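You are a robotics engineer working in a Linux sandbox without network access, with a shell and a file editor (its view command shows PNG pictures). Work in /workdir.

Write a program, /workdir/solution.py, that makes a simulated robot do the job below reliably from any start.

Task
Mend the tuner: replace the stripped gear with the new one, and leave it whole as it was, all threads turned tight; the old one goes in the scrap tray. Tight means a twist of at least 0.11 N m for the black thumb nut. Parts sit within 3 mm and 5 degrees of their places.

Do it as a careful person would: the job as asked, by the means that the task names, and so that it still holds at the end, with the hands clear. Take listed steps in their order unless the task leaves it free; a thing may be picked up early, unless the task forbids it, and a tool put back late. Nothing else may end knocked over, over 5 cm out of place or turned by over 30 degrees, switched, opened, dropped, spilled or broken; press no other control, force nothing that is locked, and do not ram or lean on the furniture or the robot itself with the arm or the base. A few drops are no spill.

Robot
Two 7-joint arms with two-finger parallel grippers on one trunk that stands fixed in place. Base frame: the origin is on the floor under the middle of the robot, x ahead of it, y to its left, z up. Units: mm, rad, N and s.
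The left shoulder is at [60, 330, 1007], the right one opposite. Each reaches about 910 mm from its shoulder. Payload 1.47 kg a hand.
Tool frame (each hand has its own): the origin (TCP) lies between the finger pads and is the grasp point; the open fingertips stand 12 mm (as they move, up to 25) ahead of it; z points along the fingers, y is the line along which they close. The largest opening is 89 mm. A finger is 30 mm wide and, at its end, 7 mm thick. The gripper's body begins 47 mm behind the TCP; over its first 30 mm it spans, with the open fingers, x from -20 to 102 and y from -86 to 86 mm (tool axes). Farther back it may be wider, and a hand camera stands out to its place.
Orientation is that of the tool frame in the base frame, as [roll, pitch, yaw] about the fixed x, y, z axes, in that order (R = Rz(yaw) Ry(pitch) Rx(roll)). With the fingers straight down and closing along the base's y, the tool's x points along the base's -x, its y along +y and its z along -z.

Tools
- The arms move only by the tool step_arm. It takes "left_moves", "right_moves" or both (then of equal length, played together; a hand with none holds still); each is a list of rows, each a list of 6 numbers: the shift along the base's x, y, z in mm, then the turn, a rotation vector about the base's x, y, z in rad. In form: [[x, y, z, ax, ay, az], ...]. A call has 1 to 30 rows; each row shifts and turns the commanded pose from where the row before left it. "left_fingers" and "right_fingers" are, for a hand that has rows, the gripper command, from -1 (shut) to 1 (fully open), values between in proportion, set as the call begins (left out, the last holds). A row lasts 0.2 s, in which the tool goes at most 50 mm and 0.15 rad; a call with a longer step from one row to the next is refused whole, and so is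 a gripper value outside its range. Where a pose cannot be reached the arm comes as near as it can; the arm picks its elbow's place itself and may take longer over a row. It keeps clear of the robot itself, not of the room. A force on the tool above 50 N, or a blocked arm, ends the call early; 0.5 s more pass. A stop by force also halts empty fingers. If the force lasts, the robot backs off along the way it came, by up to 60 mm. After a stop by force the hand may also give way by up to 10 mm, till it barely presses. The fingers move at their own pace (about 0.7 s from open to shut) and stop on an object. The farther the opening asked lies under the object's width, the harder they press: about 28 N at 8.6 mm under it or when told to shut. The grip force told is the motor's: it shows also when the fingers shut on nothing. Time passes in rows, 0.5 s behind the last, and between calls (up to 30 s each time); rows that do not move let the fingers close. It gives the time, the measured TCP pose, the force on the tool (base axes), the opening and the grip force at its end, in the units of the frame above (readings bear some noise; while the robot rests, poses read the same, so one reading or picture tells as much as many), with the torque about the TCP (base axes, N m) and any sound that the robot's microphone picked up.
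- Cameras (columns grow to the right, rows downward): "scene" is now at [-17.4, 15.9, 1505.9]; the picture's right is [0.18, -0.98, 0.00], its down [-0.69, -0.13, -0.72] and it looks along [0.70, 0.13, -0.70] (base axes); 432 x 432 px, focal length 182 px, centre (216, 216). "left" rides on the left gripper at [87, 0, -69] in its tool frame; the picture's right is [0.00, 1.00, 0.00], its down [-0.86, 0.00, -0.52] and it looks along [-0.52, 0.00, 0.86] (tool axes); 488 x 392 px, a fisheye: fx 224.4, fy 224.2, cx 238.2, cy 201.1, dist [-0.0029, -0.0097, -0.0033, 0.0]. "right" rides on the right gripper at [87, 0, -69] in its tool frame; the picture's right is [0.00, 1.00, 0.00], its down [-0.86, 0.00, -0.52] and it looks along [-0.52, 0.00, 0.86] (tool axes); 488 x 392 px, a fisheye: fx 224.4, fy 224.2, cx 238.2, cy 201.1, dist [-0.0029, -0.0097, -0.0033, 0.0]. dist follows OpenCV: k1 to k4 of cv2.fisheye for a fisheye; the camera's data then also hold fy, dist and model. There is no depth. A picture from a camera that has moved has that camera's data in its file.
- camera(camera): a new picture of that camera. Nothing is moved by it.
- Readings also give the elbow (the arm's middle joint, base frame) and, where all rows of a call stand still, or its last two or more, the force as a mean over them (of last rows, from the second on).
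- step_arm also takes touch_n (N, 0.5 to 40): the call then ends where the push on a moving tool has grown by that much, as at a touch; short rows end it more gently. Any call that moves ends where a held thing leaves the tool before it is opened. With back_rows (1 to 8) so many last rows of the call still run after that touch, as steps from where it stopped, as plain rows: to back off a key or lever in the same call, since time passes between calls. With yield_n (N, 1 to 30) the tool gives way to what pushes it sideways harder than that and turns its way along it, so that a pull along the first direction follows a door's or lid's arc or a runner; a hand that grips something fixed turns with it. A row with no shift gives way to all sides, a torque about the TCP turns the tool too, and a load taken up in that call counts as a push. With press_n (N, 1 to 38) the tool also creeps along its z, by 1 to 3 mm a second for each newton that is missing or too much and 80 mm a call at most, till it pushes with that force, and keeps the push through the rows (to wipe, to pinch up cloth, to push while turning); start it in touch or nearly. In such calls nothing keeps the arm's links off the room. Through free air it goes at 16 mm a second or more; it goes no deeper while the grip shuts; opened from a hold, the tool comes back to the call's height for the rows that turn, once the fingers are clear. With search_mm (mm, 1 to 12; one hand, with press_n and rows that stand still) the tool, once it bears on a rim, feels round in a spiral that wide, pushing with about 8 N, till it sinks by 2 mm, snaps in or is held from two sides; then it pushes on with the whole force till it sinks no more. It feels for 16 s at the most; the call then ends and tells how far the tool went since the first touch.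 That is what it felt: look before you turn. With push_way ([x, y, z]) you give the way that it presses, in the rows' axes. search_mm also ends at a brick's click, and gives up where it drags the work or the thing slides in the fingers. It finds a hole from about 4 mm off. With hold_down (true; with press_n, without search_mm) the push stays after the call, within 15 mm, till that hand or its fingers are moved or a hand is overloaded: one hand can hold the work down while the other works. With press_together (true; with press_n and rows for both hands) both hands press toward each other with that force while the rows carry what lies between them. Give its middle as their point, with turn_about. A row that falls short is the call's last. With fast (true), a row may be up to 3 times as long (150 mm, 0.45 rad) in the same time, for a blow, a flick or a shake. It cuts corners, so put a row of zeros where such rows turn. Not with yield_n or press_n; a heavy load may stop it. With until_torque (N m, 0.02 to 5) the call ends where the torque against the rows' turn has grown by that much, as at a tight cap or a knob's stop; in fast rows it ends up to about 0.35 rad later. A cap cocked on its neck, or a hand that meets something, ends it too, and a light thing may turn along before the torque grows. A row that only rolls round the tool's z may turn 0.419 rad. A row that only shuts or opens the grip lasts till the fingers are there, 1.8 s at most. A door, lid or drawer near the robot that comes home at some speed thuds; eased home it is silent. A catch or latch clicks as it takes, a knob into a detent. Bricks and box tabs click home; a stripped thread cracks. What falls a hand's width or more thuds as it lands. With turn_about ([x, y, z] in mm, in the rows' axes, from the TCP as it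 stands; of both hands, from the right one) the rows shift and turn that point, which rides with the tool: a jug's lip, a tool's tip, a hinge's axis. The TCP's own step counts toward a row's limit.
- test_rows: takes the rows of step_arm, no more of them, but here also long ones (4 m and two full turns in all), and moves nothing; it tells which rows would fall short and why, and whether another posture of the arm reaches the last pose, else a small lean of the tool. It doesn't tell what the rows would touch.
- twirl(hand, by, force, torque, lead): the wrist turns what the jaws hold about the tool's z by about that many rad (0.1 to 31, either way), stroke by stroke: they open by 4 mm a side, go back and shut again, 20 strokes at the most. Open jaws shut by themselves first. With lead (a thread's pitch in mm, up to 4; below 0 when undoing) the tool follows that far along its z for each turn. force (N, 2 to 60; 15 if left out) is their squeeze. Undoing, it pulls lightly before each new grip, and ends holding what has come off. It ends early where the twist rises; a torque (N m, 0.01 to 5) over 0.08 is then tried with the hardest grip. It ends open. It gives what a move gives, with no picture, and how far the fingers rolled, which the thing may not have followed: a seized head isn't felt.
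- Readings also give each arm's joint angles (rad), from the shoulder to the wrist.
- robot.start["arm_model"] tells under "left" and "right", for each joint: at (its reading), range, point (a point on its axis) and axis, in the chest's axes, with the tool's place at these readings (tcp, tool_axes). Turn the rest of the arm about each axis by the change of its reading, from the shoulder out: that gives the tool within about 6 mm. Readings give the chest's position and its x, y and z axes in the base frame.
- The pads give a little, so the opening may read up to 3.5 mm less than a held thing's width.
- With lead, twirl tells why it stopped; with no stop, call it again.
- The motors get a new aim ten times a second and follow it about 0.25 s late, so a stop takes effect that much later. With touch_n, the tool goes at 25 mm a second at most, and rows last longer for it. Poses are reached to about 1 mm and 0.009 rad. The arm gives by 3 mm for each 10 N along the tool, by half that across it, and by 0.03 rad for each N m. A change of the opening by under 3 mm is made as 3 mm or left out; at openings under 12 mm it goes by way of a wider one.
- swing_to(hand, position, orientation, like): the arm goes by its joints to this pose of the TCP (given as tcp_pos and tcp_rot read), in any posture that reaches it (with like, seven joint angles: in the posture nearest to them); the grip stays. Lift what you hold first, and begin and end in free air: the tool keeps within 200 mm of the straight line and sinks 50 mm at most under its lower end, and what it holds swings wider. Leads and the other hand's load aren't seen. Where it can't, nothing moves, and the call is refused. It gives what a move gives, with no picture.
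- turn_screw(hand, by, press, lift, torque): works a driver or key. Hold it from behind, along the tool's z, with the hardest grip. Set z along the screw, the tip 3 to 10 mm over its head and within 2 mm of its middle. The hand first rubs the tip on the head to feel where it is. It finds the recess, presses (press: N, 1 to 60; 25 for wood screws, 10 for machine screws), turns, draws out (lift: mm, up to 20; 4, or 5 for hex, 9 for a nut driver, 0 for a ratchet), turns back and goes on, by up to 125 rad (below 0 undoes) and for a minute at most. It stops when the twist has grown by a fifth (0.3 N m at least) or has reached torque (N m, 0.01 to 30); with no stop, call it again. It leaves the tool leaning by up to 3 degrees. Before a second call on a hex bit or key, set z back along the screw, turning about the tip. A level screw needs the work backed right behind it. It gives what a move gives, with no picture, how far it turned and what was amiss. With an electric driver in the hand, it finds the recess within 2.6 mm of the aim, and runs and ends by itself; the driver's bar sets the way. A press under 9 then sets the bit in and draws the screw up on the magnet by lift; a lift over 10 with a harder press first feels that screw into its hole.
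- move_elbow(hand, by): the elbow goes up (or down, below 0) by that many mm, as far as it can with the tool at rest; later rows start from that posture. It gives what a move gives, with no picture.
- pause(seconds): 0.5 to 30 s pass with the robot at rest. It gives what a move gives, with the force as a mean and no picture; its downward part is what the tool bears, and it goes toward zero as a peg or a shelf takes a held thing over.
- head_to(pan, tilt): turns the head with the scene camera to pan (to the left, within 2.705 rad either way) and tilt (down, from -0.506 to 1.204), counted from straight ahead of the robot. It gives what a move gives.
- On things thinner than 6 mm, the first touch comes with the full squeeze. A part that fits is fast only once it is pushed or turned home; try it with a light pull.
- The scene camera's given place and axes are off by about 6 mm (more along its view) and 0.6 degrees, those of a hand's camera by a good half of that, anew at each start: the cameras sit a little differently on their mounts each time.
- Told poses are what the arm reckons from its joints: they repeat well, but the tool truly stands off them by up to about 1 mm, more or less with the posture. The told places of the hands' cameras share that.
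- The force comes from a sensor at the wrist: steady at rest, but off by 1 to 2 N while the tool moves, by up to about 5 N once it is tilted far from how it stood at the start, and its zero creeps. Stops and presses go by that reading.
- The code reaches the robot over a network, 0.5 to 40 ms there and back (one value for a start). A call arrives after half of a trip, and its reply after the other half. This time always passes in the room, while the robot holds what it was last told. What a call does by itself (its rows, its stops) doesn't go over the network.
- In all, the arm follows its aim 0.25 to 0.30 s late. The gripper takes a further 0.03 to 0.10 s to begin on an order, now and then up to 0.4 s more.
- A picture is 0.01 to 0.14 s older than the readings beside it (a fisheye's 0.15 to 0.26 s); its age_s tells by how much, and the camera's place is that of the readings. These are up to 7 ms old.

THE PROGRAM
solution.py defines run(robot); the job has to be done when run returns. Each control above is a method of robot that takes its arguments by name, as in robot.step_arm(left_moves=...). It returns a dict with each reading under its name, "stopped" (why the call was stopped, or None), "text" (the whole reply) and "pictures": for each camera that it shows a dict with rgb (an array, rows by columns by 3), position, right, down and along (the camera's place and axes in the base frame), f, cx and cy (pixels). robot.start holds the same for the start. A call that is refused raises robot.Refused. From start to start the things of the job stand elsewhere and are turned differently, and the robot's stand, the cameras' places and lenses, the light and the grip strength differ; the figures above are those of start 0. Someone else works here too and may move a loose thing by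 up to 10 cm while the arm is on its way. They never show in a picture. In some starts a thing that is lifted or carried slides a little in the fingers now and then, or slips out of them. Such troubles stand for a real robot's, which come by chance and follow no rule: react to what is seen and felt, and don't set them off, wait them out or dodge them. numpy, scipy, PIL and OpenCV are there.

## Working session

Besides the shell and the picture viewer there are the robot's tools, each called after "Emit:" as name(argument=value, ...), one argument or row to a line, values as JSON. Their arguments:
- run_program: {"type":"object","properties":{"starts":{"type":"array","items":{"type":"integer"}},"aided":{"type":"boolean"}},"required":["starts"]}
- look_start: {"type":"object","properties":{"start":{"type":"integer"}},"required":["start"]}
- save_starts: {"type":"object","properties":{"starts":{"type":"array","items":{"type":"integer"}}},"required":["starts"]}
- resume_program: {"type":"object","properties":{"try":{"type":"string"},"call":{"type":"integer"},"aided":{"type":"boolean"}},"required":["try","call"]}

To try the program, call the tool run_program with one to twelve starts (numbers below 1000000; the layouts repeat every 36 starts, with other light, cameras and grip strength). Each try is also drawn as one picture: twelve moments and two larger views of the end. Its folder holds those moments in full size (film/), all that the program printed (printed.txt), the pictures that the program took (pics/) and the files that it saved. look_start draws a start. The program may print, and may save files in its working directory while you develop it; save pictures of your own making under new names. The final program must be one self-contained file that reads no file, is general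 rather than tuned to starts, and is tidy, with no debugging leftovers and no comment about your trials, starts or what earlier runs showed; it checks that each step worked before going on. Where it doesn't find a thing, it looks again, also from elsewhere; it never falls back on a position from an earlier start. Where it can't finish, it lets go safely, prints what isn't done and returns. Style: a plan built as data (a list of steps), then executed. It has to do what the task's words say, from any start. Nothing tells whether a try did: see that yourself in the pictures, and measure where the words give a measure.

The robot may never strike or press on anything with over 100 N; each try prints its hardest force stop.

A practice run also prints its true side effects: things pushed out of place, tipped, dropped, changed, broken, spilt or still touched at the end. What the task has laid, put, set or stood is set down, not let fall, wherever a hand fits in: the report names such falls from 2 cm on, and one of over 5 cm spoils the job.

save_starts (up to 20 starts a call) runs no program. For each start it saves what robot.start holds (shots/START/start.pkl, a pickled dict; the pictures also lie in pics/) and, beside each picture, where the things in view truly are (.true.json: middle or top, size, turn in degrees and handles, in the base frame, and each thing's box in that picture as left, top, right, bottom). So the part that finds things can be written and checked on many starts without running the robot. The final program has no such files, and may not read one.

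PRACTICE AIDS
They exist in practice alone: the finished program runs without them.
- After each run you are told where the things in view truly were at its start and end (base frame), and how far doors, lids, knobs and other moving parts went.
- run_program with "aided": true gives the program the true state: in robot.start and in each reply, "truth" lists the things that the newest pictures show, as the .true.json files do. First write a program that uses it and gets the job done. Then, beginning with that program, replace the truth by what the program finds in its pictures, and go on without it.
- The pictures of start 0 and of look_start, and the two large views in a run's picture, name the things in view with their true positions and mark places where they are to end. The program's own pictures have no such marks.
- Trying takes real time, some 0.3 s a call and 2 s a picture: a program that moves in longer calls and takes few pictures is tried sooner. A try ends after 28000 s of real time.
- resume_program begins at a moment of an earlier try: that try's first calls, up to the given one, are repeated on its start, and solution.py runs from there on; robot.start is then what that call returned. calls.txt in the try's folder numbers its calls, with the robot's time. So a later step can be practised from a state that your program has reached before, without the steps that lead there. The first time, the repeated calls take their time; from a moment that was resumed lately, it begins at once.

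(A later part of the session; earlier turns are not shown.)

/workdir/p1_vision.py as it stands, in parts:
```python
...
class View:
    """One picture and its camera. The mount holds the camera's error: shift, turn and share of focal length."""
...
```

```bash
        views = [hand.look() for hand in self.hands] + [View(self.robot.camera(camera="scene")["pictures"]["scene"])]
        ahead = np.array([550.0, 0.0, 0.0])
        ahead[2] = find_bench_height(views, ahead, np.arange(700, 980, 5.0))
        tray = find_tray(views, ahead)
        others = ([tray[0]] if tray else []) + [place for view in views[:2] for place in part_guesses(view, NEW_GEAR, ahead)[:1]]
        for guess in tuner_guesses(views, ahead)[:3]:
            near = [place for place in others if apart(place, guess) < 270]
            worker, idle = sorted(self.hands, key=lambda hand: max([apart(guess, hand.shoulder) + 60]
                                                                   + [apart(place, hand.shoulder) for place in near]))
            if apart(guess, worker.shoulder) < 720 and self.inspect(guess, worker, idle):
                return
        raise Trouble("the tuner is nowhere to be seen")

    def inspect(self, guess, worker, idle):
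        """Whether a closer look shows the tuner at guess."""
        rest = np.array([290.0, 380.0 * idle.side, 1150.0])
        idle.go(rest, idle.bearing(rest) + idle.side * WRIST_ROLL[0])
        self.hand, self.stud = worker, guess
        self.survey = self.look_from_two_sides(guess, 210)
        bench = find_bench_height(self.survey, guess, guess[2] + np.arange(-90, 91, 3.0))
        fits = [match_tuner(view, level(guess, bench)) for view in self.survey]
        self.stud, self.worm_yaw, fit = max(fits, key=lambda found: found[2])
        return fit > 0.6 and apart(fits[0][0], fits[1][0]) < 12

    def survey_bench(self):
        hand = self.hand
        for roll, height in ((4.7, 170), (1.6, 170), (0.6, 115)):
            self.travel(hand.pulled_in(self.stud + height * UP), hand.bearing(self.stud) + hand.side * roll, opening=WIDE)
            self.survey.append(hand.look())
        hand.mount = calibrate(self.survey, self.stud, hand.mount, (24, 4))
        self.stud, self.worm_yaw, _ = max((match_tuner(view, self.stud) for view in self.survey[:2]), key=lambda found: found[2])
        self.shift_bench(-self.survey[0].told.apply(hand.mount[:3])[2])
        self.measure_tuner()
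        self.tray = find_tray(self.survey, self.stud)
        self.drill = drill_base(self.survey, self.stud)
        gears = [place for view in self.survey for place in part_guesses(view, NEW_GEAR, self.stud + 5 * UP)[:2]]
        if gears:
            self.last_seen[NEW_GEAR] = max(gears, key=lambda place: (apart(np.array(gears), place) < 10).sum())

    def shift_bench(self, rise):
        """The pictures cannot tell a higher bench from a lower camera: this moves both."""
        self.stud = self.stud + rise * UP
        self.hand.mount[:3] += self.survey[0].told.inv().apply(rise * UP)
        for view in self.survey:
            view.set_mount(self.hand.mount)

    def feel_height(self):
        hand = self.hand
        contact = self.stud + (NUT_SEAT + NUT.height + SHUT_FINGER_AHEAD) * UP
        self.travel(contact + 20 * UP, self.work_yaw, opening=SHUT)
        require(hand.lower(contact[2] - 16, 1.5, 2), "the fingertips did not meet the top of the nut")
        hand.go(hand.aim + 3 * UP)
        require(hand.lower(hand.aim[2] - 6, 0.4, 1.5), "the fingertips did not meet the top of the nut")
        self.shift_bench(hand.position[2] - contact[2])
        self.rise()

    def calibrate_closely(self):
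        hand = self.hand
        spot, room = self.free_spot(66)
        height = 28 if room > 62 else 55
        low, high = hand.yaw_range(spot)
        self.travel(spot, low, opening=WIDE)
        views = [hand.look()]
        require(hand.move(spot + height * UP, stride=10, touch_n=4), "the free spot was not free")
        for yaw in np.linspace(low, high, 4):
            hand.roll(yaw - hand.yaw)
            hand.go(spot + height * UP, yaw)
            views.append(hand.look())
        self.rise()
        hand.mount = calibrate(self.survey + views, (self.stud + spot) / 2, hand.mount, (4, 3))
        self.survey += views[:1]

    def unscrew_nut(self):
        hand = self.hand
        self.measure_tuner()
        low, high = hand.yaw_range(self.stud)
        amount = max(THREAD + 1.5 - self.undone, 1.5)
        self.travel(self.stud, self.work_yaw, opening=NUT.width + 12)
        self.grip_nut(low + (self.work_yaw - low - amount) % (high - low))
        for _ in range(8):
            require(self.turn_nut(amount, 0.4), "the hand was stopped while undoing the nut")
            if self.nut_lifts_free():
                self.grip = Grip(NUT, np.array([0, 0, FINGER_AHEAD - 2]))
                return
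            amount = high - low
        raise Trouble("the nut does not come off")

    def check_nut_in_hand(self):
        require(self.hand.holds(NUT), "the nut is not in the fingers")

    def park_nut(self):
        if not self.grip:
            self.pick_up(NUT)
        self.lay_on_bench()

    def check_nut_parked(self):
        pose, _ = self.find(NUT)
        require(apart(pose.middle, self.stud) > 50, "the nut lies on the tuner")

    def scrap_old_gear(self):
        hand = self.hand
        if not self.grip:
            self.take_old_gear()
        self.find_tray()
        for _ in range(3):
            spot = self.tray[0] + TRAY_FLOOR * UP
            yaw = hand.facing_back(spot)
            lean = hand.lean_to_reach(level(spot, self.carry_height(0.3)), yaw)
            require(lean is not None, "the scrap tray is out of reach")
            self.travel(self.resting_place(spot, yaw, lean), yaw, lean)
            tray = find_tray([hand.look()], self.tray[0])
            if tray and apart(tray[0], spot) < 12:
                break
            self.find_tray()
        self.set_down(self.tray[0] + TRAY_FLOOR * UP, yaw, lean)

    def take_old_gear(self):
        if OLD_GEAR in self.last_seen:
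            return self.pick_up(OLD_GEAR)
        self.measure_tuner()
        pose = Pose(self.stud + (GEAR_SEAT + OLD_GEAR.height / 2) * UP, self.worm_yaw, 0.0, 1.0)
        self.last_seen[OLD_GEAR] = pose.middle
        self.take(OLD_GEAR, pose, self.work_yaw, 0.0, self.gear_shift, False)

    def check_old_gear_scrapped(self):
        pose, views = self.find(OLD_GEAR)
        self.tray = find_tray(views, self.tray[0]) or self.tray
        require((abs(np.array(along_across(pose.middle, *self.tray))) < TRAY_SIZE / 2 - 12).all()
                and pose.middle[2] < self.bench + TRAY_RIM, "the stripped gear is not in the tray")

    def fit_new_gear(self):
        hand = self.hand
        self.fetch(NEW_GEAR)
        bottom = self.lower_onto_stud(GEAR_SEAT - 2, 3)
        for twist in (0.0, 0.06, -0.12):
            if bottom is None or bottom < GEAR_SEAT + 1.5:
                break
            if twist:
                hand.go(hand.aim + 2 * UP, hand.yaw + twist)
            bottom = self.feel_for_hole(6, 3)
        self.release()
        self.rise()

    def check_new_gear_seated(self):
        top = self.measure_tuner()
        self.travel(self.stud, self.work_yaw, opening=WIDE)
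        seat = self.stud + (GEAR_SEAT + NEW_GEAR.height / 2) * UP
        poses = [fit_flat([view], NEW_GEAR, seat) for view in (top, self.hand.look())]
        require(all(pose.fit > 0.3 and apart(pose.middle, seat) < 1.8 for pose in poses), "the new gear is not on its seat")

    def screw_nut_on(self):
        self.fetch(NUT)
        bottom = self.lower_onto_stud(NUT_SEAT + 2, 2)
        require(bottom is not None, "the nut's thread does not catch")
        if bottom > NUT_CATCH + 1.2:
            bottom = self.feel_for_hole(4, 2.5)
        self.last_seen[NUT], self.grip, self.undone = self.stud, None, THREAD
        self.turn_nut(3.5 - THREAD, 0.4)
        while self.undone > -8:
            if not self.turn_nut(-8.1 - self.undone, 0.05, until_torque=0.05) and self.wind_up():
                self.release()
                self.rise()
                return
        raise Trouble("the nut turns without getting tight")

    def check_tuner_whole(self):
        top = self.measure_tuner()
        seat = self.stud + (NUT_SEAT + NUT.height / 2) * UP
        pose = fit_flat([top], NUT, seat)
        require(pose.fit > 0.4 and apart(pose.middle, seat) < 2, "the nut is not on the stud")

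    def clear_hands(self):
        self.rise()
        hand = self.hand
        hand.go(hand.pulled_in(level(hand.aim, self.bench + 160)), hand.yaw, opening=WIDE)
        hand.go(np.array([340.0, 200.0 * hand.side, self.bench + 260]), hand.side * PI)

    # ---- when a step goes wrong

    def recover(self):
        """Gets the hand clear; it keeps hold only of a loose part."""
        if self.hand:
            self.hand.adopt_measured_pose()
            if not (self.grip and self.hand.holds(self.grip.part)):
                self.release()
            self.rise()

    def give_up(self):
        if self.grip:
            self.lay_on_bench()
        if self.hand:
            self.clear_hands()


# ---------------------------------------------------------------- the plan

@dataclass(frozen=True)
class Step:
    what: str
    actions: tuple          # each raises Trouble unless it worked
    tries: int


PLAN = [
    Step("find the tuner", (Job.find_tuner,), 4),
    Step("survey the bench", (Job.survey_bench,), 2),
    Step("feel the tuner's height", (Job.feel_height,), 2),
    Step("calibrate the hand's camera", (Job.calibrate_closely,), 2),
    Step("take the thumb nut off", (Job.unscrew_nut, Job.check_nut_in_hand), 3),
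    Step("lay the thumb nut aside", (Job.park_nut, Job.check_nut_parked), 5),
    Step("put the stripped gear in the scrap tray", (Job.scrap_old_gear, Job.check_old_gear_scrapped), 6),
    Step("seat the new gear", (Job.fit_new_gear, Job.check_new_gear_seated), 7),
    Step("screw the thumb nut on tight", (Job.screw_nut_on, Job.check_tuner_whole), 7),
    Step("take the hands away", (Job.clear_hands,), 2),
]


def attempt(job, what, actions):
    try:
        for action in actions:
            action(job)
    except (Trouble, job.robot.Refused) as trouble:
        print(f"{what}: {trouble}")
        return False
    return True


def carry_out(job, step):
    for _ in range(step.tries):
        if attempt(job, step.what, step.actions):
            return True
        attempt(job, "get the hand clear", (Job.recover,))
    return False


def run(robot):
    job = Job(robot)
    for number, step in enumerate(PLAN):
        if not carry_out(job, step):
            attempt(job, "let go", (Job.give_up,))
            print("Not done: " + "; ".join(left.what for left in PLAN[number:]))
            return
    print("The tuner is mended.")
EOF
python - <<'EOF'
s=open('/workdir/p1_vision.py').read()
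s=s.replace("from scipy import ndimage, optimize","from scipy import ndimage, optimize, spatial")
s=s.replace('''# ---------------------------------------------------------------- the loose parts
''','''def drill_base(views, centre, pitch=5.0):
    """Points of the bench that the drill's green base covers; its table hangs over them."""
    points = lattice(centre + 20 * UP, 400, pitch)
    votes = 0
    for view in views:
        (red, green, blue), seen = view.shades(points)
        votes += seen & (green > 1.25 * red) & (green > 0.12) & (green > 0.9 * blue)
    return points[ndimage.binary_opening(votes > 0, iterations=2)] - 20 * UP


# ---------------------------------------------------------------- the loose parts
''')
open('/workdir/p1_vision.py','w').write(s)
EOF
cat > p3_dev.py <<'EOF'


# ================= development hooks =================
import pickle as _pk, sys as _sys, time as _time, traceback as _tb
np.set_printoptions(suppress=True, precision=2, linewidth=200)
_LOG = []; _N = [0]; _TR = {}; _JOB = [None]; _T = [0.0]
def _log(*a):
    with open("log.txt", "a") as f: print(f"{_T[0]:6.1f}", *a, file=f)
def _fmt(x):
    if isinstance(x, (float, np.floating)): return f"{x:.2f}"
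    if isinstance(x, np.ndarray): return str(x) if x.size < 12 else f"<{x.shape}>"
    if isinstance(x, (list, tuple)): return "(" + ", ".join(_fmt(y) for y in x[:5]) + ")"
    if isinstance(x, Part): return x.name
    if isinstance(x, Pose): return f"Pose[{x.middle} yaw {np.degrees(x.yaw):.1f} tilt {x.tilt:.2f} fit {x.fit:.2f}]"
    if isinstance(x, View): return f"v{getattr(x, 'n', '?')}"
    if isinstance(x, (Job, Hand)) or callable(x): return ""
    return str(x)
def _trace(owner, name, args=True):
    f = owner[name] if isinstance(owner, dict) else getattr(owner, name)
    def g(*a, **k):
        r = f(*a, **k)
        _log(name, *([_fmt(x) for x in a] if args else []), "->", _fmt(r * [1, 1, 1, 100, 100, 100, 100] if name == "calibrate" else r))
        return r
    if isinstance(owner, dict): owner[name] = g
    else: setattr(owner, name, g)
for _n in ("find_bench_height", "tuner_guesses", "find_tray", "calibrate", "match_tuner", "match_plate"): _trace(globals(), _n, False)
for _n in ("find_part", "part_guesses", "fit_flat"): _trace(globals(), _n)
for _n in ("free_spot", "choose_grip", "seen_in_hand", "lower_onto_stud", "feel_for_hole", "nut_lifts_free", "twist", "shift_bench", "turn_nut"): _trace(Job, _n)
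_SHORT = {"black thumb nut": "nut", "stripped gear": "old", "new gear": "new", "scrap tray inside": "tray", "open gear tuner": "tuner"}
class _Robot:
    def __init__(s, r): s._r = r; s.start = r.start; s.Refused = r.Refused; s.calls = 0
    def __getattr__(s, k):
        def call(**a):
            r = getattr(s._r, k)(**a); s.calls += 1; _T[0] = r["clock"]
            if r["stopped"]: _log(f"#{s.calls} STOP", r["stopped"][:110], *[(r[h + "_tcp_pos"], r[h + "_ft_force"], r[h + "_moment"]) for h in ("left", "right") if h + "_moves" in a])
            for l in r["text"].split("\n"):
                if l and not l.startswith(("left", "right", "chest", "head", "clock", "stopped")): _log(f"#{s.calls} TEXT", l[:200])
            return r
        return call
_look = Hand.look
def _look2(s):
    v = _look(s); _N[0] += 1; v.n = _N[0]; tr = {_SHORT[t["name"]]: t for t in s.reply.get("truth") or [] if t["name"] in _SHORT}; _TR.update(tr)
    who = "/".join(_sys._getframe(k).f_code.co_name for k in (2, 1))
    _pk.dump(dict(pic=v.picture, mount=s.mount.copy(), opening=s.opening, pos=s.position, rot=s.reading("tcp_rot"), known=dict(_TR), who=who, stud=_JOB[0].stud, yaw=_JOB[0].worm_yaw), open(f"v{v.n:03d}.pkl", "wb"))
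    g = _JOB[0].grip; ex = ""
    if g and (t := tr.get({"thumb nut": "nut", "stripped gear": "old", "new gear": "new"}[g.part.name])):
        ex = f"HELD {s.turn.inv().apply(np.array(t['centre']) - s.position)} tilt {t['tilt']} twist {np.degrees(wrap(np.radians(t['yaw']) - s.measured_angles()[0], PI / 2)):.1f}"
    now = {k: (t.get("centre", t.get("top")), t["yaw"], t.get("tilt")) for k, t in tr.items()}
    ch = {k: x for k, x in now.items() if _LAST.get(k) != x}; _LAST.update(now)
    _log(f"#{s.robot.calls} v{v.n} {who} tcp {s.position} yaw {s.yaw:.2f} open {s.opening}", ex, str(ch).replace(".0", "").replace("'", "") if ch else "")
    return v
_LAST = {}
Hand.look = _look2
_attempt = attempt
def attempt(job, what, actions):
    _JOB[0] = job; _log(f"#{job.robot.calls} ==== {what}")
    state = {k: v for k, v in job.__dict__.items() if k not in ("robot", "hands", "hand", "grip", "last_seen", "survey")}
    def wrapped(f):
        def g(j):
            try: f(j)
            except Trouble as t: _log("TROUBLE", t, "@", "/".join(x.name for x in _tb.extract_tb(t.__traceback__)[1:] if x.name not in ("g", "require"))); raise
        return g
    return _attempt(job, what, [wrapped(f) for f in actions])
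_run = run
def run(robot):
    t = _time.time()
    try: _run(_Robot(robot))
    except Exception: _log(_tb.format_exc()); print(_tb.format_exc()[-600:])
    print(f"t={_T[0]:.0f} real={_time.time() - t:.0f}")
EOF
cat > build.sh <<'EOF'
#!/bin/bash
cd /workdir
cat p1_vision.py p2_job.py > main.py
if [ "$1" = final ]; then cp main.py solution.py; else cat main.py p3_dev.py $2 > solution.py; fi
python -c "import solution" && wc -l solution.py
EOF
chmod +x build.sh; ./build.sh dev; python -m pyflakes main.py 2>&1 | head
```

```text
1315 solution.py
python3.13: No module named pyflakes
```

Emit:
run_program(
  starts=[3,5],
  aided=true,
)

```text
start 3: the program ran to its end; ended at 4 s after 3 calls; force stops 0; side effects: none; picture: runs/014_start3/film.png
truly, at the start (base frame, mm): new gear middle [474.0, -31.0, 865.0], turned 83.0 degrees; black thumb nut middle [566.0, 99.0, 914.0], turned -135.0 degrees; stripped gear middle [566.0, 99.0, 905.0], turned -135.0 degrees; scrap tray inside top [684.0, 192.0, 864.0], turned -129.0 degrees; drill feed lever middle [670.0, -232.0, 1306.0], turned to -0.0 degrees (shut 0.0, open 100.0); drill chuck middle [721.0, -170.0, 1137.0], turned to 0.0 degrees (shut 0.0, open 360.0); maple chip middle [530.0, -191.0, 864.0], turned -158.0 degrees; open gear tuner middle [541.0, 111.0, 893.0], turned -135.0 degrees
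truly, at the end (base frame, mm): new gear middle [474.0, -31.0, 865.0], turned 83.0 degrees; black thumb nut middle [566.0, 99.0, 914.0], turned -135.0 degrees; stripped gear middle [566.0, 99.0, 905.0], turned -135.0 degrees; scrap tray inside top [684.0, 192.0, 864.0], turned -129.0 degrees; open gear tuner middle [541.0, 111.0, 893.0], turned -135.0 degrees; drill feed lever middle [670.0, -232.0, 1306.0], turned to -0.0 degrees (shut 0.0, open 100.0); maple chip middle [530.0, -191.0, 864.0], turned -158.0 degrees; drill switch middle [682.0, -130.0, 1249.0], turned to -12.0 degrees (shut -12.0, open 12.0); drill chuck middle [721.0, -170.0, 1137.0], turned to 0.0 degrees (shut 0.0, open 360.0); drill quill middle [721.0, -170.0, 1210.0], slid to -0.0 (shut 0.0, open 60.0)
truly, parts that move: drill feed lever turns from 0 (shut) to 100 (open) degrees: -0 at the start, -0 to -0 on the way, -0 at the end; drill chuck turns from 0 (shut) to 360 (open) degrees: 0 at the start, 0 to 0 on the way, 0 at the end; drill quill slides from 0 (shut) to 60 (open) mm: -0 at the start, -0 to -0 on the way, -0 at the end; drill switch turns from -12 (shut) to 12 (open) degrees: -12 at the start, -12 to -12 on the way, -12 at the end
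.robot.camera(camera="scene")["pictures"]["scene"])]
             ~~~~~~~~~^^
  File "solution.py", line 1288, in _look2
    v = _look(s); _N[0] += 1; v.n = _N[0]; tr = {_SHORT[t["name"]]: t for t in s.reply.get("truth") or [] if t["name"] in _SHORT}; _TR.update(tr)
  File "solution.py", line 641, in look
    self.reply = self.robot.camera(camera=self.name)
                 ~~~~~~~~~~~~~~~~~^^^^^^^^^^^^^^^^^^
  File "solution.py", line 1280, in call
    r = getattr(s._r, k)(**a); s.calls += 1; _T[0] = r["clock"]
                                                     ~^^^^^^^^^
KeyError: 'clock'

t=4 real=3

start 5: the program ran to its end; ended at 4 s after 3 calls; force stops 0; side effects: none; picture: runs/014_start5/film.png
truly, at the start (base frame, mm): new gear middle [644.0, 51.0, 865.0], turned 37.0 degrees; black thumb nut middle [566.0, 99.0, 914.0], turned -135.0 degrees; stripped gear middle [566.0, 99.0, 905.0], turned -135.0 degrees; scrap tray inside top [689.0, 179.0, 864.0], turned -119.0 degrees; drill chuck middle [721.0, -170.0, 1137.0], turned to 0.0 degrees (shut 0.0, open 360.0); open gear tuner middle [541.0, 111.0, 893.0], turned -135.0 degrees; maple chip middle [530.0, -191.0, 864.0], turned -158.0 degrees
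truly, at the end (base frame, mm): new gear middle [644.0, 51.0, 865.0], turned 37.0 degrees; black thumb nut middle [566.0, 99.0, 914.0], turned -135.0 degrees; stripped gear middle [566.0, 99.0, 905.0], turned -135.0 degrees; scrap tray inside top [689.0, 179.0, 864.0], turned -119.0 degrees; open gear tuner middle [541.0, 111.0, 893.0], turned -135.0 degrees; drill feed lever middle [670.0, -232.0, 1306.0], turned to -0.0 degrees (shut 0.0, open 100.0); maple chip middle [530.0, -191.0, 864.0], turned -158.0 degrees; drill switch middle [682.0, -130.0, 1249.0], turned to -12.0 degrees (shut -12.0, open 12.0); drill chuck middle [721.0, -170.0, 1137.0], turned to 0.0 degrees (shut 0.0, open 360.0); drill quill middle [721.0, -170.0, 1210.0], slid to -0.0 (shut 0.0, open 60.0)
truly, parts that move: drill chuck turns from 0 (shut) to 360 (open) degrees: 0 at the start, 0 to 0 on the way, 0 at the end; drill feed lever turns from 0 (shut) to 100 (open) degrees: -0 at the start, -0 to -0 on the way, -0 at the end; drill quill slides from 0 (shut) to 60 (open) mm: -0 at the start, -0 to -0 on the way, -0 at the end; drill switch turns from -12 (shut) to 12 (open) degrees: -12 at the start, -12 to -12 on the way, -12 at the end
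.robot.camera(camera="scene")["pictures"]["scene"])]
             ~~~~~~~~~^^
  File "solution.py", line 1288, in _look2
    v = _look(s); _N[0] += 1; v.n = _N[0]; tr = {_SHORT[t["name"]]: t for t in s.reply.get("truth") or [] if t["name"] in _SHORT}; _TR.update(tr)
  File "solution.py", line 641, in look
    self.reply = self.robot.camera(camera=self.name)
                 ~~~~~~~~~~~~~~~~~^^^^^^^^^^^^^^^^^^
  File "solution.py", line 1280, in call
    r = getattr(s._r, k)(**a); s.calls += 1; _T[0] = r["clock"]
                                                     ~^^^^^^^^^
KeyError: 'clock'

t=4 real=3
```

```bash
cd /workdir; python - <<'EOF'
s=open('p2_job.py').read()
s=s.replace('''        self.reply = self.robot.camera(camera=self.name)
        return View(self.reply["pictures"][self.name], self.mount, self.opening)''','''        return View(self.robot.camera(camera=self.name)["pictures"][self.name], self.mount, self.opening)''')
open('p2_job.py','w').write(s)
s=open('p3_dev.py').read()
s=s.replace('_T[0] = r["clock"]','_T[0] = r.get("clock", _T[0]); s.last = r').replace('if r["stopped"]:','if r.get("stopped"):').replace('s.reply.get("truth")','s.robot.last.get("truth")').replace('for l in r["text"].split("\\n"):','for l in r["text"].split("\\n") if k != "camera" else []:')
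open('p3_dev.py','w').write(s)
EOF
./build.sh dev
```

```text
1314 solution.py
```

Emit:
run_program(
  starts=[3,16],
  aided=true,
)

```text
start 3: the program ran to its end; ended at 445 s after 326 calls; force stops 0; side effects: none; picture: runs/015_start3/film.png
truly, at the start (base frame, mm): new gear middle [474.0, -31.0, 865.0], turned 83.0 degrees; black thumb nut middle [566.0, 99.0, 914.0], turned -135.0 degrees; stripped gear middle [566.0, 99.0, 905.0], turned -135.0 degrees; scrap tray inside top [684.0, 192.0, 864.0], turned -129.0 degrees; drill feed lever middle [670.0, -232.0, 1306.0], turned to -0.0 degrees (shut 0.0, open 100.0); drill chuck middle [721.0, -170.0, 1137.0], turned to 0.0 degrees (shut 0.0, open 360.0); maple chip middle [530.0, -191.0, 864.0], turned -158.0 degrees; open gear tuner middle [541.0, 111.0, 893.0], turned -135.0 degrees
truly, at the end (base frame, mm): new gear middle [474.0, -31.0, 865.0], turned 83.0 degrees; black thumb nut middle [565.0, 99.0, 918.0], turned 99.0 degrees; stripped gear middle [565.0, 99.0, 905.0], turned -136.0 degrees; scrap tray inside top [684.0, 192.0, 864.0], turned -129.0 degrees; open gear tuner middle [541.0, 112.0, 893.0], turned -136.0 degrees; maple chip middle [530.0, -191.0, 864.0], turned -158.0 degrees; scrap tray middle [684.0, 192.0, 871.0], turned -129.0 degrees; drill feed lever middle [670.0, -232.0, 1306.0], turned to -0.0 degrees (shut 0.0, open 100.0)
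truly, parts that move: drill feed lever turns from 0 (shut) to 100 (open) degrees: -0 at the start, -0 to -0 on the way, -0 at the end; drill chuck turns from 0 (shut) to 360 (open) degrees: 0 at the start, 0 to 0 on the way, 0 at the end; drill quill slides from 0 (shut) to 60 (open) mm: -0 at the start, -0 to -0 on the way, -0 at the end; drill switch turns from -12 (shut) to 12 (open) degrees: -12 at the start, -12 to -12 on the way, -12 at the end; beige wood slides from 0 (shut) to 15 (open) mm: 0 at the start, 0 to 0 on the way, 0 at the end; beige wood slides from 0 (shut) to 4 (open) mm: 0 at the start, 0 to 0 on the way, 0 at the end
lay the thumb nut aside: the part slipped out of the fingers
lay the thumb nut aside: the thumb nut is nowhere to be seen
lay the thumb nut aside: the thumb nut is nowhere to be seen
lay the thumb nut aside: the thumb nut is nowhere to be seen
lay the thumb nut aside: the thumb nut has moved
Not done: lay the thumb nut aside; put the stripped gear in the scrap tray; seat the new gear; screw the thumb nut on tight; take the hands away
t=445 real=403

start 16: the program ran to its end; ended at 473 s after 313 calls; force stops 0; side effects: none; picture: runs/015_start16/film.png
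truly, at the start (base frame, mm): new gear middle [543.0, -271.0, 865.0], turned 20.0 degrees; black thumb nut middle [601.0, -78.0, 914.0], turned -135.0 degrees; stripped gear middle [601.0, -78.0, 905.0], turned -135.0 degrees; scrap tray inside top [674.0, 52.0, 864.0], turned -123.0 degrees; open gear tuner middle [577.0, -66.0, 893.0], turned -135.0 degrees; drill switch middle [717.0, -307.0, 1249.0], turned to -12.0 degrees (shut -12.0, open 12.0); scrap tray middle [674.0, 52.0, 871.0], turned -123.0 degrees; drill quill middle [757.0, -346.0, 1210.0], slid to -0.0 (shut 0.0, open 60.0)
truly, at the end (base frame, mm): new gear middle [543.0, -271.0, 865.0], turned 20.0 degrees; black thumb nut middle [654.0, -135.0, 864.0], turned -58.0 degrees; stripped gear middle [674.0, 51.0, 869.0], turned -148.0 degrees; scrap tray inside top [674.0, 52.0, 864.0], turned -123.0 degrees; open gear tuner middle [577.0, -67.0, 893.0], turned -134.0 degrees; maple chip middle [566.0, -368.0, 864.0], turned -158.0 degrees; drill switch middle [717.0, -307.0, 1249.0], turned to -12.0 degrees (shut -12.0, open 12.0); drill chuck middle [757.0, -346.0, 1137.0], turned to 0.0 degrees (shut 0.0, open 360.0); drill quill middle [757.0, -346.0, 1210.0], slid to -0.0 (shut 0.0, open 60.0)
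truly, parts that move: drill switch turns from -12 (shut) to 12 (open) degrees: -12 at the start, -12 to -12 on the way, -12 at the end; drill quill slides from 0 (shut) to 60 (open) mm: -0 at the start, -0 to -0 on the way, -0 at the end; drill chuck turns from 0 (shut) to 360 (open) degrees: 0 at the start, 0 to 0 on the way, 0 at the end; drill feed lever turns from 0 (shut) to 100 (open) degrees: -0 at the start, -0 to -0 on the way, -0 at the end; beige wood slides from 0 (shut) to 15 (open) mm: 0 at the start, 0 to 0 on the way, 0 at the end; beige wood slides from 0 (shut) to 4 (open) mm: 0 at the start, 0 to 0 on the way, 0 at the end
seat the new gear: the new gear is nowhere to be seen
seat the new gear: the new gear is nowhere to be seen
seat the new gear: the new gear is nowhere to be seen
seat the new gear: the new gear is nowhere to be seen
seat the new gear: the new gear is nowhere to be seen
seat the new gear: the new gear is nowhere to be seen
seat the new gear: the new gear is nowhere to be seen
Not done: seat the new gear; screw the thumb nut on tight; take the hands away
t=473 real=395
```

```bash
cd /workdir; cut -c1-230 runs/015_start3/log.txt | head -120
```

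```text
   0.0 #0 ==== find the tuner
   3.5 #3 v1 find_tuner/_look2 tcp [ 330.4  209.5 1170.3] yaw 0.05 open 89.0  {new: ([474, -31, 865], 83, 0), nut: ([566, 99, 914], -135, 0), old: ([566, 99, 905], -135, 0), tray: ([684, 192, 864], -129, None), tuner: ([541, 111, 
   3.5 #4 v2 find_tuner/_look2 tcp [ 330.2 -209.9 1169.9] yaw -0.05 open 89.0  
   3.5 find_bench_height -> 862.99
   3.5 find_tray -> ([693.67 197.61 862.99], 0.88)
   3.5 part_guesses v1 new gear [550.     0.   862.99] -> ([476.5  -37.5  862.99])
   3.5 part_guesses v2 new gear [550.     0.   862.99] -> ()
   3.5 tuner_guesses -> ([560.    95.   862.99], [827.5   67.5  862.99], [787.5   12.5  862.99], [367.5  -92.5  862.99], [482.5   22.5  862.99])
  12.9 #8 v3 look_down_at/_look2 tcp [ 488.4  171.3 1073.8] yaw 2.70 open 89.0  
  14.2 #10 v4 look_down_at/_look2 tcp [ 455.1   98.8 1073.8] yaw 2.70 open 89.0  
  14.2 find_bench_height -> 869.25
  14.2 match_tuner -> ([564.77 101.07 869.25], -2.36, 0.89)
  14.2 match_tuner -> ([565.07 100.73 869.25], -2.37, 0.85)
  14.2 #10 ==== survey the bench
  18.3 #12 v5 survey_bench/_look2 tcp [ 564.4  100.8 1040.2] yaw 4.27 open 89.0  
  24.1 #14 v6 survey_bench/_look2 tcp [ 564.3  100.8 1040. ] yaw 1.17 open 89.0  
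  26.7 #16 v7 survey_bench/_look2 tcp [564.  100.7 984.8] yaw 0.17 open 89.0  
  26.7 calibrate -> [ 1.92  0.73  0.34  0.17  0.03 -0.12 -0.16]
  26.7 match_tuner -> ([563.87  99.4  869.25], -2.35, 0.89)
  26.7 match_tuner -> ([564.09  99.21 869.25], -2.37, 0.85)
  26.7 shift_bench  -0.09 -> None
  36.9 #19 v8 measure_tuner/_look2 tcp [506.4  43.  958.6] yaw 3.93 open 89.0  
  36.9 match_plate -> ([563.55  96.87 869.16], -2.36, 0.26)
  36.9 find_tray -> ([679.57 187.65 869.16], 0.90)
  36.9 part_guesses v3 new gear [563.55  96.87 874.16] -> ([475.05 -27.63 874.16])
  36.9 part_guesses v4 new gear [563.55  96.87 874.16] -> ([473.55 -29.13 874.16])
  36.9 part_guesses v5 new gear [563.55  96.87 874.16] -> ([475.05 -29.13 874.16])
  36.9 part_guesses v6 new gear [563.55  96.87 874.16] -> ([475.05 -29.13 874.16])
  36.9 part_guesses v7 new gear [563.55  96.87 874.16] -> ([475.05 -27.63 874.16])
  36.9 #19 ==== feel the tuner's height
  43.7 #21 STOP stopped in row 23 (left hand): the force on the tool changed by as much as was asked; the commanded pose now l ([563.1, 96.9, 942.4], [0.2, -0.1, 0.5], [0.01, 0.0, 0.0])
  47.1 #23 STOP stopped in row 9 (left hand): the force on the tool changed by as much as was asked; the commanded pose now li ([562.7, 96.9, 942.5], [0.4, -0.1, 0.5], [0.01, 0.02, -0.01])
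  47.1 shift_bench  -7.56 -> None
  48.2 #24 ==== calibrate the hand's camera
  48.2 free_spot  66 -> ([627.55  10.87 861.6 ], 66.48)
  55.8 #27 v9 calibrate_closely/_look2 tcp [628.3   9.5 949.7] yaw 0.04 open 89.0  
  61.0 #31 v10 calibrate_closely/_look2 tcp [628.3  10.6 889.6] yaw 0.04 open 89.0  
  63.7 #34 v11 calibrate_closely/_look2 tcp [628.6  10.6 889.4] yaw 1.77 open 89.0  
  66.4 #37 v12 calibrate_closely/_look2 tcp [628.4  10.6 889.2] yaw 3.50 open 89.0  
  69.1 #40 v13 calibrate_closely/_look2 tcp [628.   10.9 889.2] yaw 5.24 open 89.0  
  71.1 calibrate -> [ 1.79 -2.1   3.39  0.17 -0.03  0.03 -0.23]
  71.1 #41 ==== take the thumb nut off
  81.1 #43 v14 measure_tuner/_look2 tcp [507.1  40.2 949.3] yaw 3.93 open 89.0  
  81.1 match_plate -> ([565.26  98.15 861.6 ], -2.36, 0.37)
 157.9 turn_nut  39.20 0.40 -> True
 159.0 #85 v15 nut_lifts_free/_look2 tcp [565.6  98.7 944.8] yaw 3.93 open 17.9  {nut: ([566, 99, 919], 102, 0), old: ([566, 99, 905], -133, 0), tuner: ([541, 110, 894], -134, 0)}
 159.0 match_plate -> ([565.49  99.04 861.6 ], -2.34, 0.25)
 160.7 #87 v16 nut_lifts_free/_look2 tcp [565.6  98.1 947.7] yaw 3.93 open 17.9  {nut: ([566, 98, 921], 102, 1), old: ([566, 99, 908], -134, 1), tuner: ([541, 110, 896], -134, 1)}
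 160.7 match_plate -> ([564.59  97.9  861.6 ], -2.35, 0.27)
 162.1 #89 v17 nut_lifts_free/_look2 tcp [565.4  98.1 950.6] yaw 3.93 open 17.9  {nut: ([565, 98, 924], 102, 1), old: ([566, 99, 911], -134, 1), tuner: ([541, 110, 899], -134, 1)}
 162.1 match_plate -> ([563.11  96.98 861.6 ], -2.35, 0.24)
 162.1 nut_lifts_free  -> True
 162.1 #89 ==== lay the thumb nut aside
 162.1 free_spot  38.00 -> ([619.26  42.15 861.6 ], 38.21)
 163.3 #90 STOP stopped in row 3 (left hand): the held thing left the tool; the commanded pose is now the measured one ([617.8, 44.0, 951.0], [0.0, -0.2, 0.2], [0.03, 0.0, -0.01])
 163.3 TROUBLE the part slipped out of the fingers @ park_nut/lay_on_bench/set_down/travel/go/move/<genexpr>/step
 163.3 #90 ==== get the hand clear
 164.2 #91 ==== lay the thumb nut aside
 167.2 #93 v18 look_down_at/_look2 tcp [513.2  53.1 949.8] yaw 2.67 open 89.0  {nut: ([565, 99, 918], 99, 0), old: ([565, 99, 905], -136, 0), tuner: ([541, 112, 893], -136, 0)}
 168.5 #95 v19 look_down_at/_look2 tcp [549.2 123.8 949.6] yaw 2.67 open 89.0  
 168.5 part_guesses v19 thumb nut [617.78  44.02 865.6 ] -> ([608.78 336.52 865.6 ], [536.78 108.52 865.6 ], [325.28 -98.48 865.6 ], [527.78  83.02 865.6 ], [430.28 155.02 865.6 ])
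 168.5 #96 v20 places/_look2 tcp [549.2 123.8 949.6] yaw 2.67 open 89.0  
 168.5 part_guesses v20 thumb nut [617.78  44.02 865.6 ] -> ([610.28 336.52 865.6 ], [538.28 108.52 865.6 ], [523.28 114.52 865.6 ], [325.28 -98.48 865.6 ], [527.78  83.02 865.6 ])
 170.2 #98 v21 look_down_at/_look2 tcp [466.6 185.7 949.9] yaw 2.71 open 89.0  
 171.5 #100 v22 look_down_at/_look2 tcp [433.3 112.8 950. ] yaw 2.71 open 89.0  
 171.5 part_guesses v22 thumb nut [617.78  44.02 865.6 ] -> ([563.78  93.52 865.6 ], [325.28 -47.48 865.6 ], [586.28 108.52 865.6 ], [346.28 -69.98 865.6 ], [478.28 336.52 865.6 ])
 171.5 fit_flat (v22, v21) thumb nut [550.2   88.69 903.6 ] -> Pose[[550.47  90.84 903.6 ] yaw -3.4 tilt 0.00 fit 0.26]
 171.5 find_part (v22, v21) thumb nut [563.78  93.52 865.6 ] -> Pose[[550.54  90.87 903.42] yaw -4.4 tilt 0.00 fit 0.26]
 171.5 fit_flat (v22, v21) thumb nut [563.94  98.52 909.6 ] -> Pose[[559.35 101.   909.6 ] yaw 2.5 tilt 0.00 fit 0.32]
 171.5 find_part (v22, v21) thumb nut [586.28 108.52 865.6 ] -> Pose[[559.85 100.96 907.78] yaw 5.4 tilt 0.00 fit 0.34]
 174.7 #102 v23 look_down_at/_look2 tcp [423.2  93.2 949.9] yaw 2.66 open 89.0  
 176.1 #104 v24 look_down_at/_look2 tcp [460.7 164.  949.7] yaw 2.66 open 89.0  
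 176.1 part_guesses v24 thumb nut [617.78  44.02 865.6 ] -> ([325.28 -47.48 865.6 ], [602.78 336.52 865.6 ], [556.28  72.52 865.6 ], [572.78  90.52 865.6 ], [559.28 336.52 865.6 ])
 176.1 fit_flat (v24, v23) thumb nut [550.79  85.77 905.6 ] -> Pose[[551.04  88.57 905.6 ] yaw 1.9 tilt 0.00 fit 0.31]
 176.1 find_part (v24, v23) thumb nut [556.28  72.52 865.6 ] -> Pose[[551.04  88.65 905.74] yaw 2.2 tilt 0.00 fit 0.32]
 178.7 #106 v25 look_down_at/_look2 tcp [ 531.3   87.6 1051.6] yaw 2.67 open 89.0  
 178.7 part_guesses v25 thumb nut [617.78  44.02 865.6 ] -> ([554.78 114.52 865.6 ], [607.28 336.52 865.6 ], [ 325.28 -248.48  865.6 ], [542.78  93.52 865.6 ], [331.28 -62.48 865.6 ])
 180.9 #108 v26 look_down_at/_look2 tcp [510.8 295.7 949.5] yaw 3.15 open 89.0  
 182.2 #110 v27 look_down_at/_look2 tcp [509.8 375.4 949.5] yaw 3.15 open 89.0  
 182.2 part_guesses v27 thumb nut [617.78  44.02 865.6 ] -> ([593.78 336.52 865.6 ], [341.78 336.52 865.6 ], [577.28 318.52 865.6 ], [559.28 336.52 865.6 ], [463.28 338.02 865.6 ])
 182.2 fit_flat (v27, v26) thumb nut [593.78 336.52 865.6 ] -> Pose[[590.59 335.97 865.6 ] yaw 1.5 tilt 0.00 fit 0.16]
 182.2 find_part (v27, v26) thumb nut [593.78 336.52 865.6 ] -> Pose[[590.59 335.97 865.6 ] yaw 1.5 tilt 0.00 fit 0.16]
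 182.2 fit_flat (v27, v26) thumb nut [577.28 318.52 865.6 ] -> Pose[[581.82 325.86 865.6 ] yaw -9.1 tilt 0.00 fit 0.20]
 182.2 find_part (v27, v26) thumb nut [577.28 318.52 865.6 ] -> Pose[[581.82 325.86 865.6 ] yaw -9.1 tilt 0.00 fit 0.20]
 186.7 #112 v28 look_down_at/_look2 tcp [ 531.7   87.8 1052.2] yaw 4.17 open 89.0  
 186.7 part_guesses v28 thumb nut [617.78  44.02 865.6 ] -> ([551.78  75.52 865.6 ], [709.28 -53.48 865.6 ], [422.78 150.52 865.6 ], [683.78 -78.98 865.6 ], [ 826.28 -183.98  865.6 ])
 190.1 #114 v29 look_down_at/_look2 tcp [483.5 155.3 950.2] yaw 2.66 open 89.0  
 191.4 #116 v30 look_down_at/_look2 tcp [446.6  84.7 949.9] yaw 2.66 open 89.0  
 191.4 part_guesses v30 thumb nut [617.78  44.02 865.6 ] -> ([560.78 102.52 865.6 ], [592.28 137.02 865.6 ], [325.28 -48.98 865.6 ], [352.28 -77.48 865.6 ], [ 404.78 -129.98  865.6 ])
 191.4 fit_flat (v30, v29) thumb nut [551.52  88.17 901.6 ] -> Pose[[552.02  90.63 901.6 ] yaw 2.8 tilt 0.00 fit 0.26]
 191.4 find_part (v30, v29) thumb nut [560.78 102.52 865.6 ] -> Pose[[552.47  90.88 899.95] yaw 4.7 tilt 0.00 fit 0.28]
 194.5 #118 v31 look_down_at/_look2 tcp [605.8 -38.6 950.2] yaw 2.61 open 89.0  
 195.9 #120 v32 look_down_at/_look2 tcp [646.2  30.5 950.1] yaw 2.61 open 89.0  
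 195.9 part_guesses v32 thumb nut [617.78  44.02 865.6 ] -> ([520.28 119.02 865.6 ], [ 461.78 -183.98  865.6 ], [ 688.28 -120.98  865.6 ], [ 649.28 -108.98  865.6 ], [ 434.78 -155.48  865.6 ])
 198.7 #122 v33 look_down_at/_look2 tcp [318.4 157.4 949.6] yaw 2.68 open 89.0  
 200.2 #124 v34 look_down_at/_look2 tcp [354.  229.5 949.7] yaw 2.68 open 89.0  
 200.2 part_guesses v34 thumb nut [617.78  44.02 865.6 ] -> ([500.78 239.02 865.6 ], [329.78  71.02 865.6 ], [326.78 186.52 865.6 ], [497.78 302.02 865.6 ], [433.28 171.52 865.6 ])
 203.6 #126 v35 look_down_at/_look2 tcp [ 531.2   87.6 1051.5] yaw 1.17 open 89.0  
 203.6 part_guesses v35 thumb nut [617.78  44.02 865.6 ] -> ([583.28 123.52 865.6 ], [562.28 102.52 865.6 ], [ 653.78 -108.98  865.6 ], [323.78  51.52 865.6 ], [ 632.78 -126.98  865.6 ])
 207.2 #128 v36 look_down_at/_look2 tcp [478.8 121.4 950.3] yaw 2.77 open 89.0  
 208.8 #130 v37 look_down_at/_look2 tcp [506.9 196.5 950.3] yaw 2.77 open 89.0  
 208.8 part_guesses v37 thumb nut [617.78  44.02 865.6 ] -> ([325.28 -45.98 865.6 ], [608.78 336.52 865.6 ], [554.78  71.02 865.6 ], [550.28  53.02 865.6 ], [535.28  63.52 865.6 ])
 210.9 #132 v38 look_down_at/_look2 tcp [599.  -19.8 950.1] yaw 2.50 open 89.0  
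 212.3 #134 v39 look_down_at/_look2 tcp [551.7 -83.6 950.5] yaw 2.50 open 89.0  
 212.3 part_guesses v39 thumb nut [617.78  44.02 865.6 ] -> ([ 521.78 -248.48  865.6 ], [ 349.28 -248.48  865.6 ], [ 617.78 -192.98  865.6 ], [ 704.78 -104.48  865.6 ], [ 407.78 -248.48  865.6 ])
 214.7 #136 v40 look_down_at/_look2 tcp [ 477.5  138.5 1052.9] yaw 2.71 open 89.0  
 214.7 part_guesses v40 thumb nut [617.78  44.02 865.6 ] -> ([323.78 -48.98 865.6 ], [607.28 338.02 865.6 ], [550.28  84.52 865.6 ], [566.78  99.52 865.6 ], [325.28 -80.48 865.6 ])
 216.9 #138 v41 look_down_at/_look2 tcp [300.9  53.2 950.6] yaw 2.18 open 89.0  
 218.3 #140 v42 look_down_at/_look2 tcp [235.5   7.9 950.4] yaw 2.18 open 89.0  
 218.3 part_guesses v42 thumb nut [617.78  44.02 865.6 ] -> ([323.78 -95.48 865.6 ], [323.78 -50.48 865.6 ], [328.28  56.02 865.6 ], [377.78 107.02 865.6 ], [325.28  83.02 865.6 ])
 218.3 fit_flat (v42, v41) thumb nut [323.78 -95.48 865.6 ] -> Pose[[319.59 -92.2  865.6 ] yaw -4.0 tilt 0.00 fit 0.12]
 218.3 find_part (v42, v41) thumb nut [323.78 -95.48 865.6 ] -> Pose[[319.59 -92.2  865.6 ] yaw -4.0 tilt 0.00 fit 0.12]
 218.3 fit_flat (v42, v41) thumb nut [323.78 -50.48 865.6 ] -> Pose[[320.37 -49.93 865.6 ] yaw -7.7 tilt 0.00 fit 0.21]
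 218.3 find_part (v42, v41) thumb nut [323.78 -50.48 865.6 ] -> Pose[[319.71 -50.22 860.33] yaw -8.7 tilt 0.00 fit 0.26]
 224.3 #142 v43 look_down_at/_look2 tcp [ 477.4  139.  1053.1] yaw 4.21 open 89.0  
 224.3 part_guesses v43 thumb nut [617.78  44.02 865.6 ] -> ([578.78  68.02 865.6 ], [712.28 -53.48 865.6 ], [733.28 -93.98 865.6 ], [325.28 336.52 865.6 ], [323.78 -50.48 865.6 ])
 230.1 #144 v44 look_down_at/_look2 tcp [ 476.9  139.3 1053.1] yaw 1.21 open 89.0  
 230.1 part_guesses v44 thumb nut [617.78  44.02 865.6 ] -> ([571.28  93.52 865.6 ], [716.78 -51.98 865.6 ], [341.78  72.52 865.6 ], [325.28  54.52 865.6 ], [595.28 110.02 865.6 ])
 233.1 #146 v45 look_down_at/_look2 tcp [ 397.3   65.6 1012.6] yaw 2.48 open 89.0  
 233.1 part_guesses v45 thumb nut [617.78  44.02 865.6 ] -> ([599.78 129.52 865.6 ], [569.78 104.02 865.6 ], [325.28  53.02 865.6 ], [325.28 -51.98 865.6 ], [605.78 336.52 865.6 ])
```

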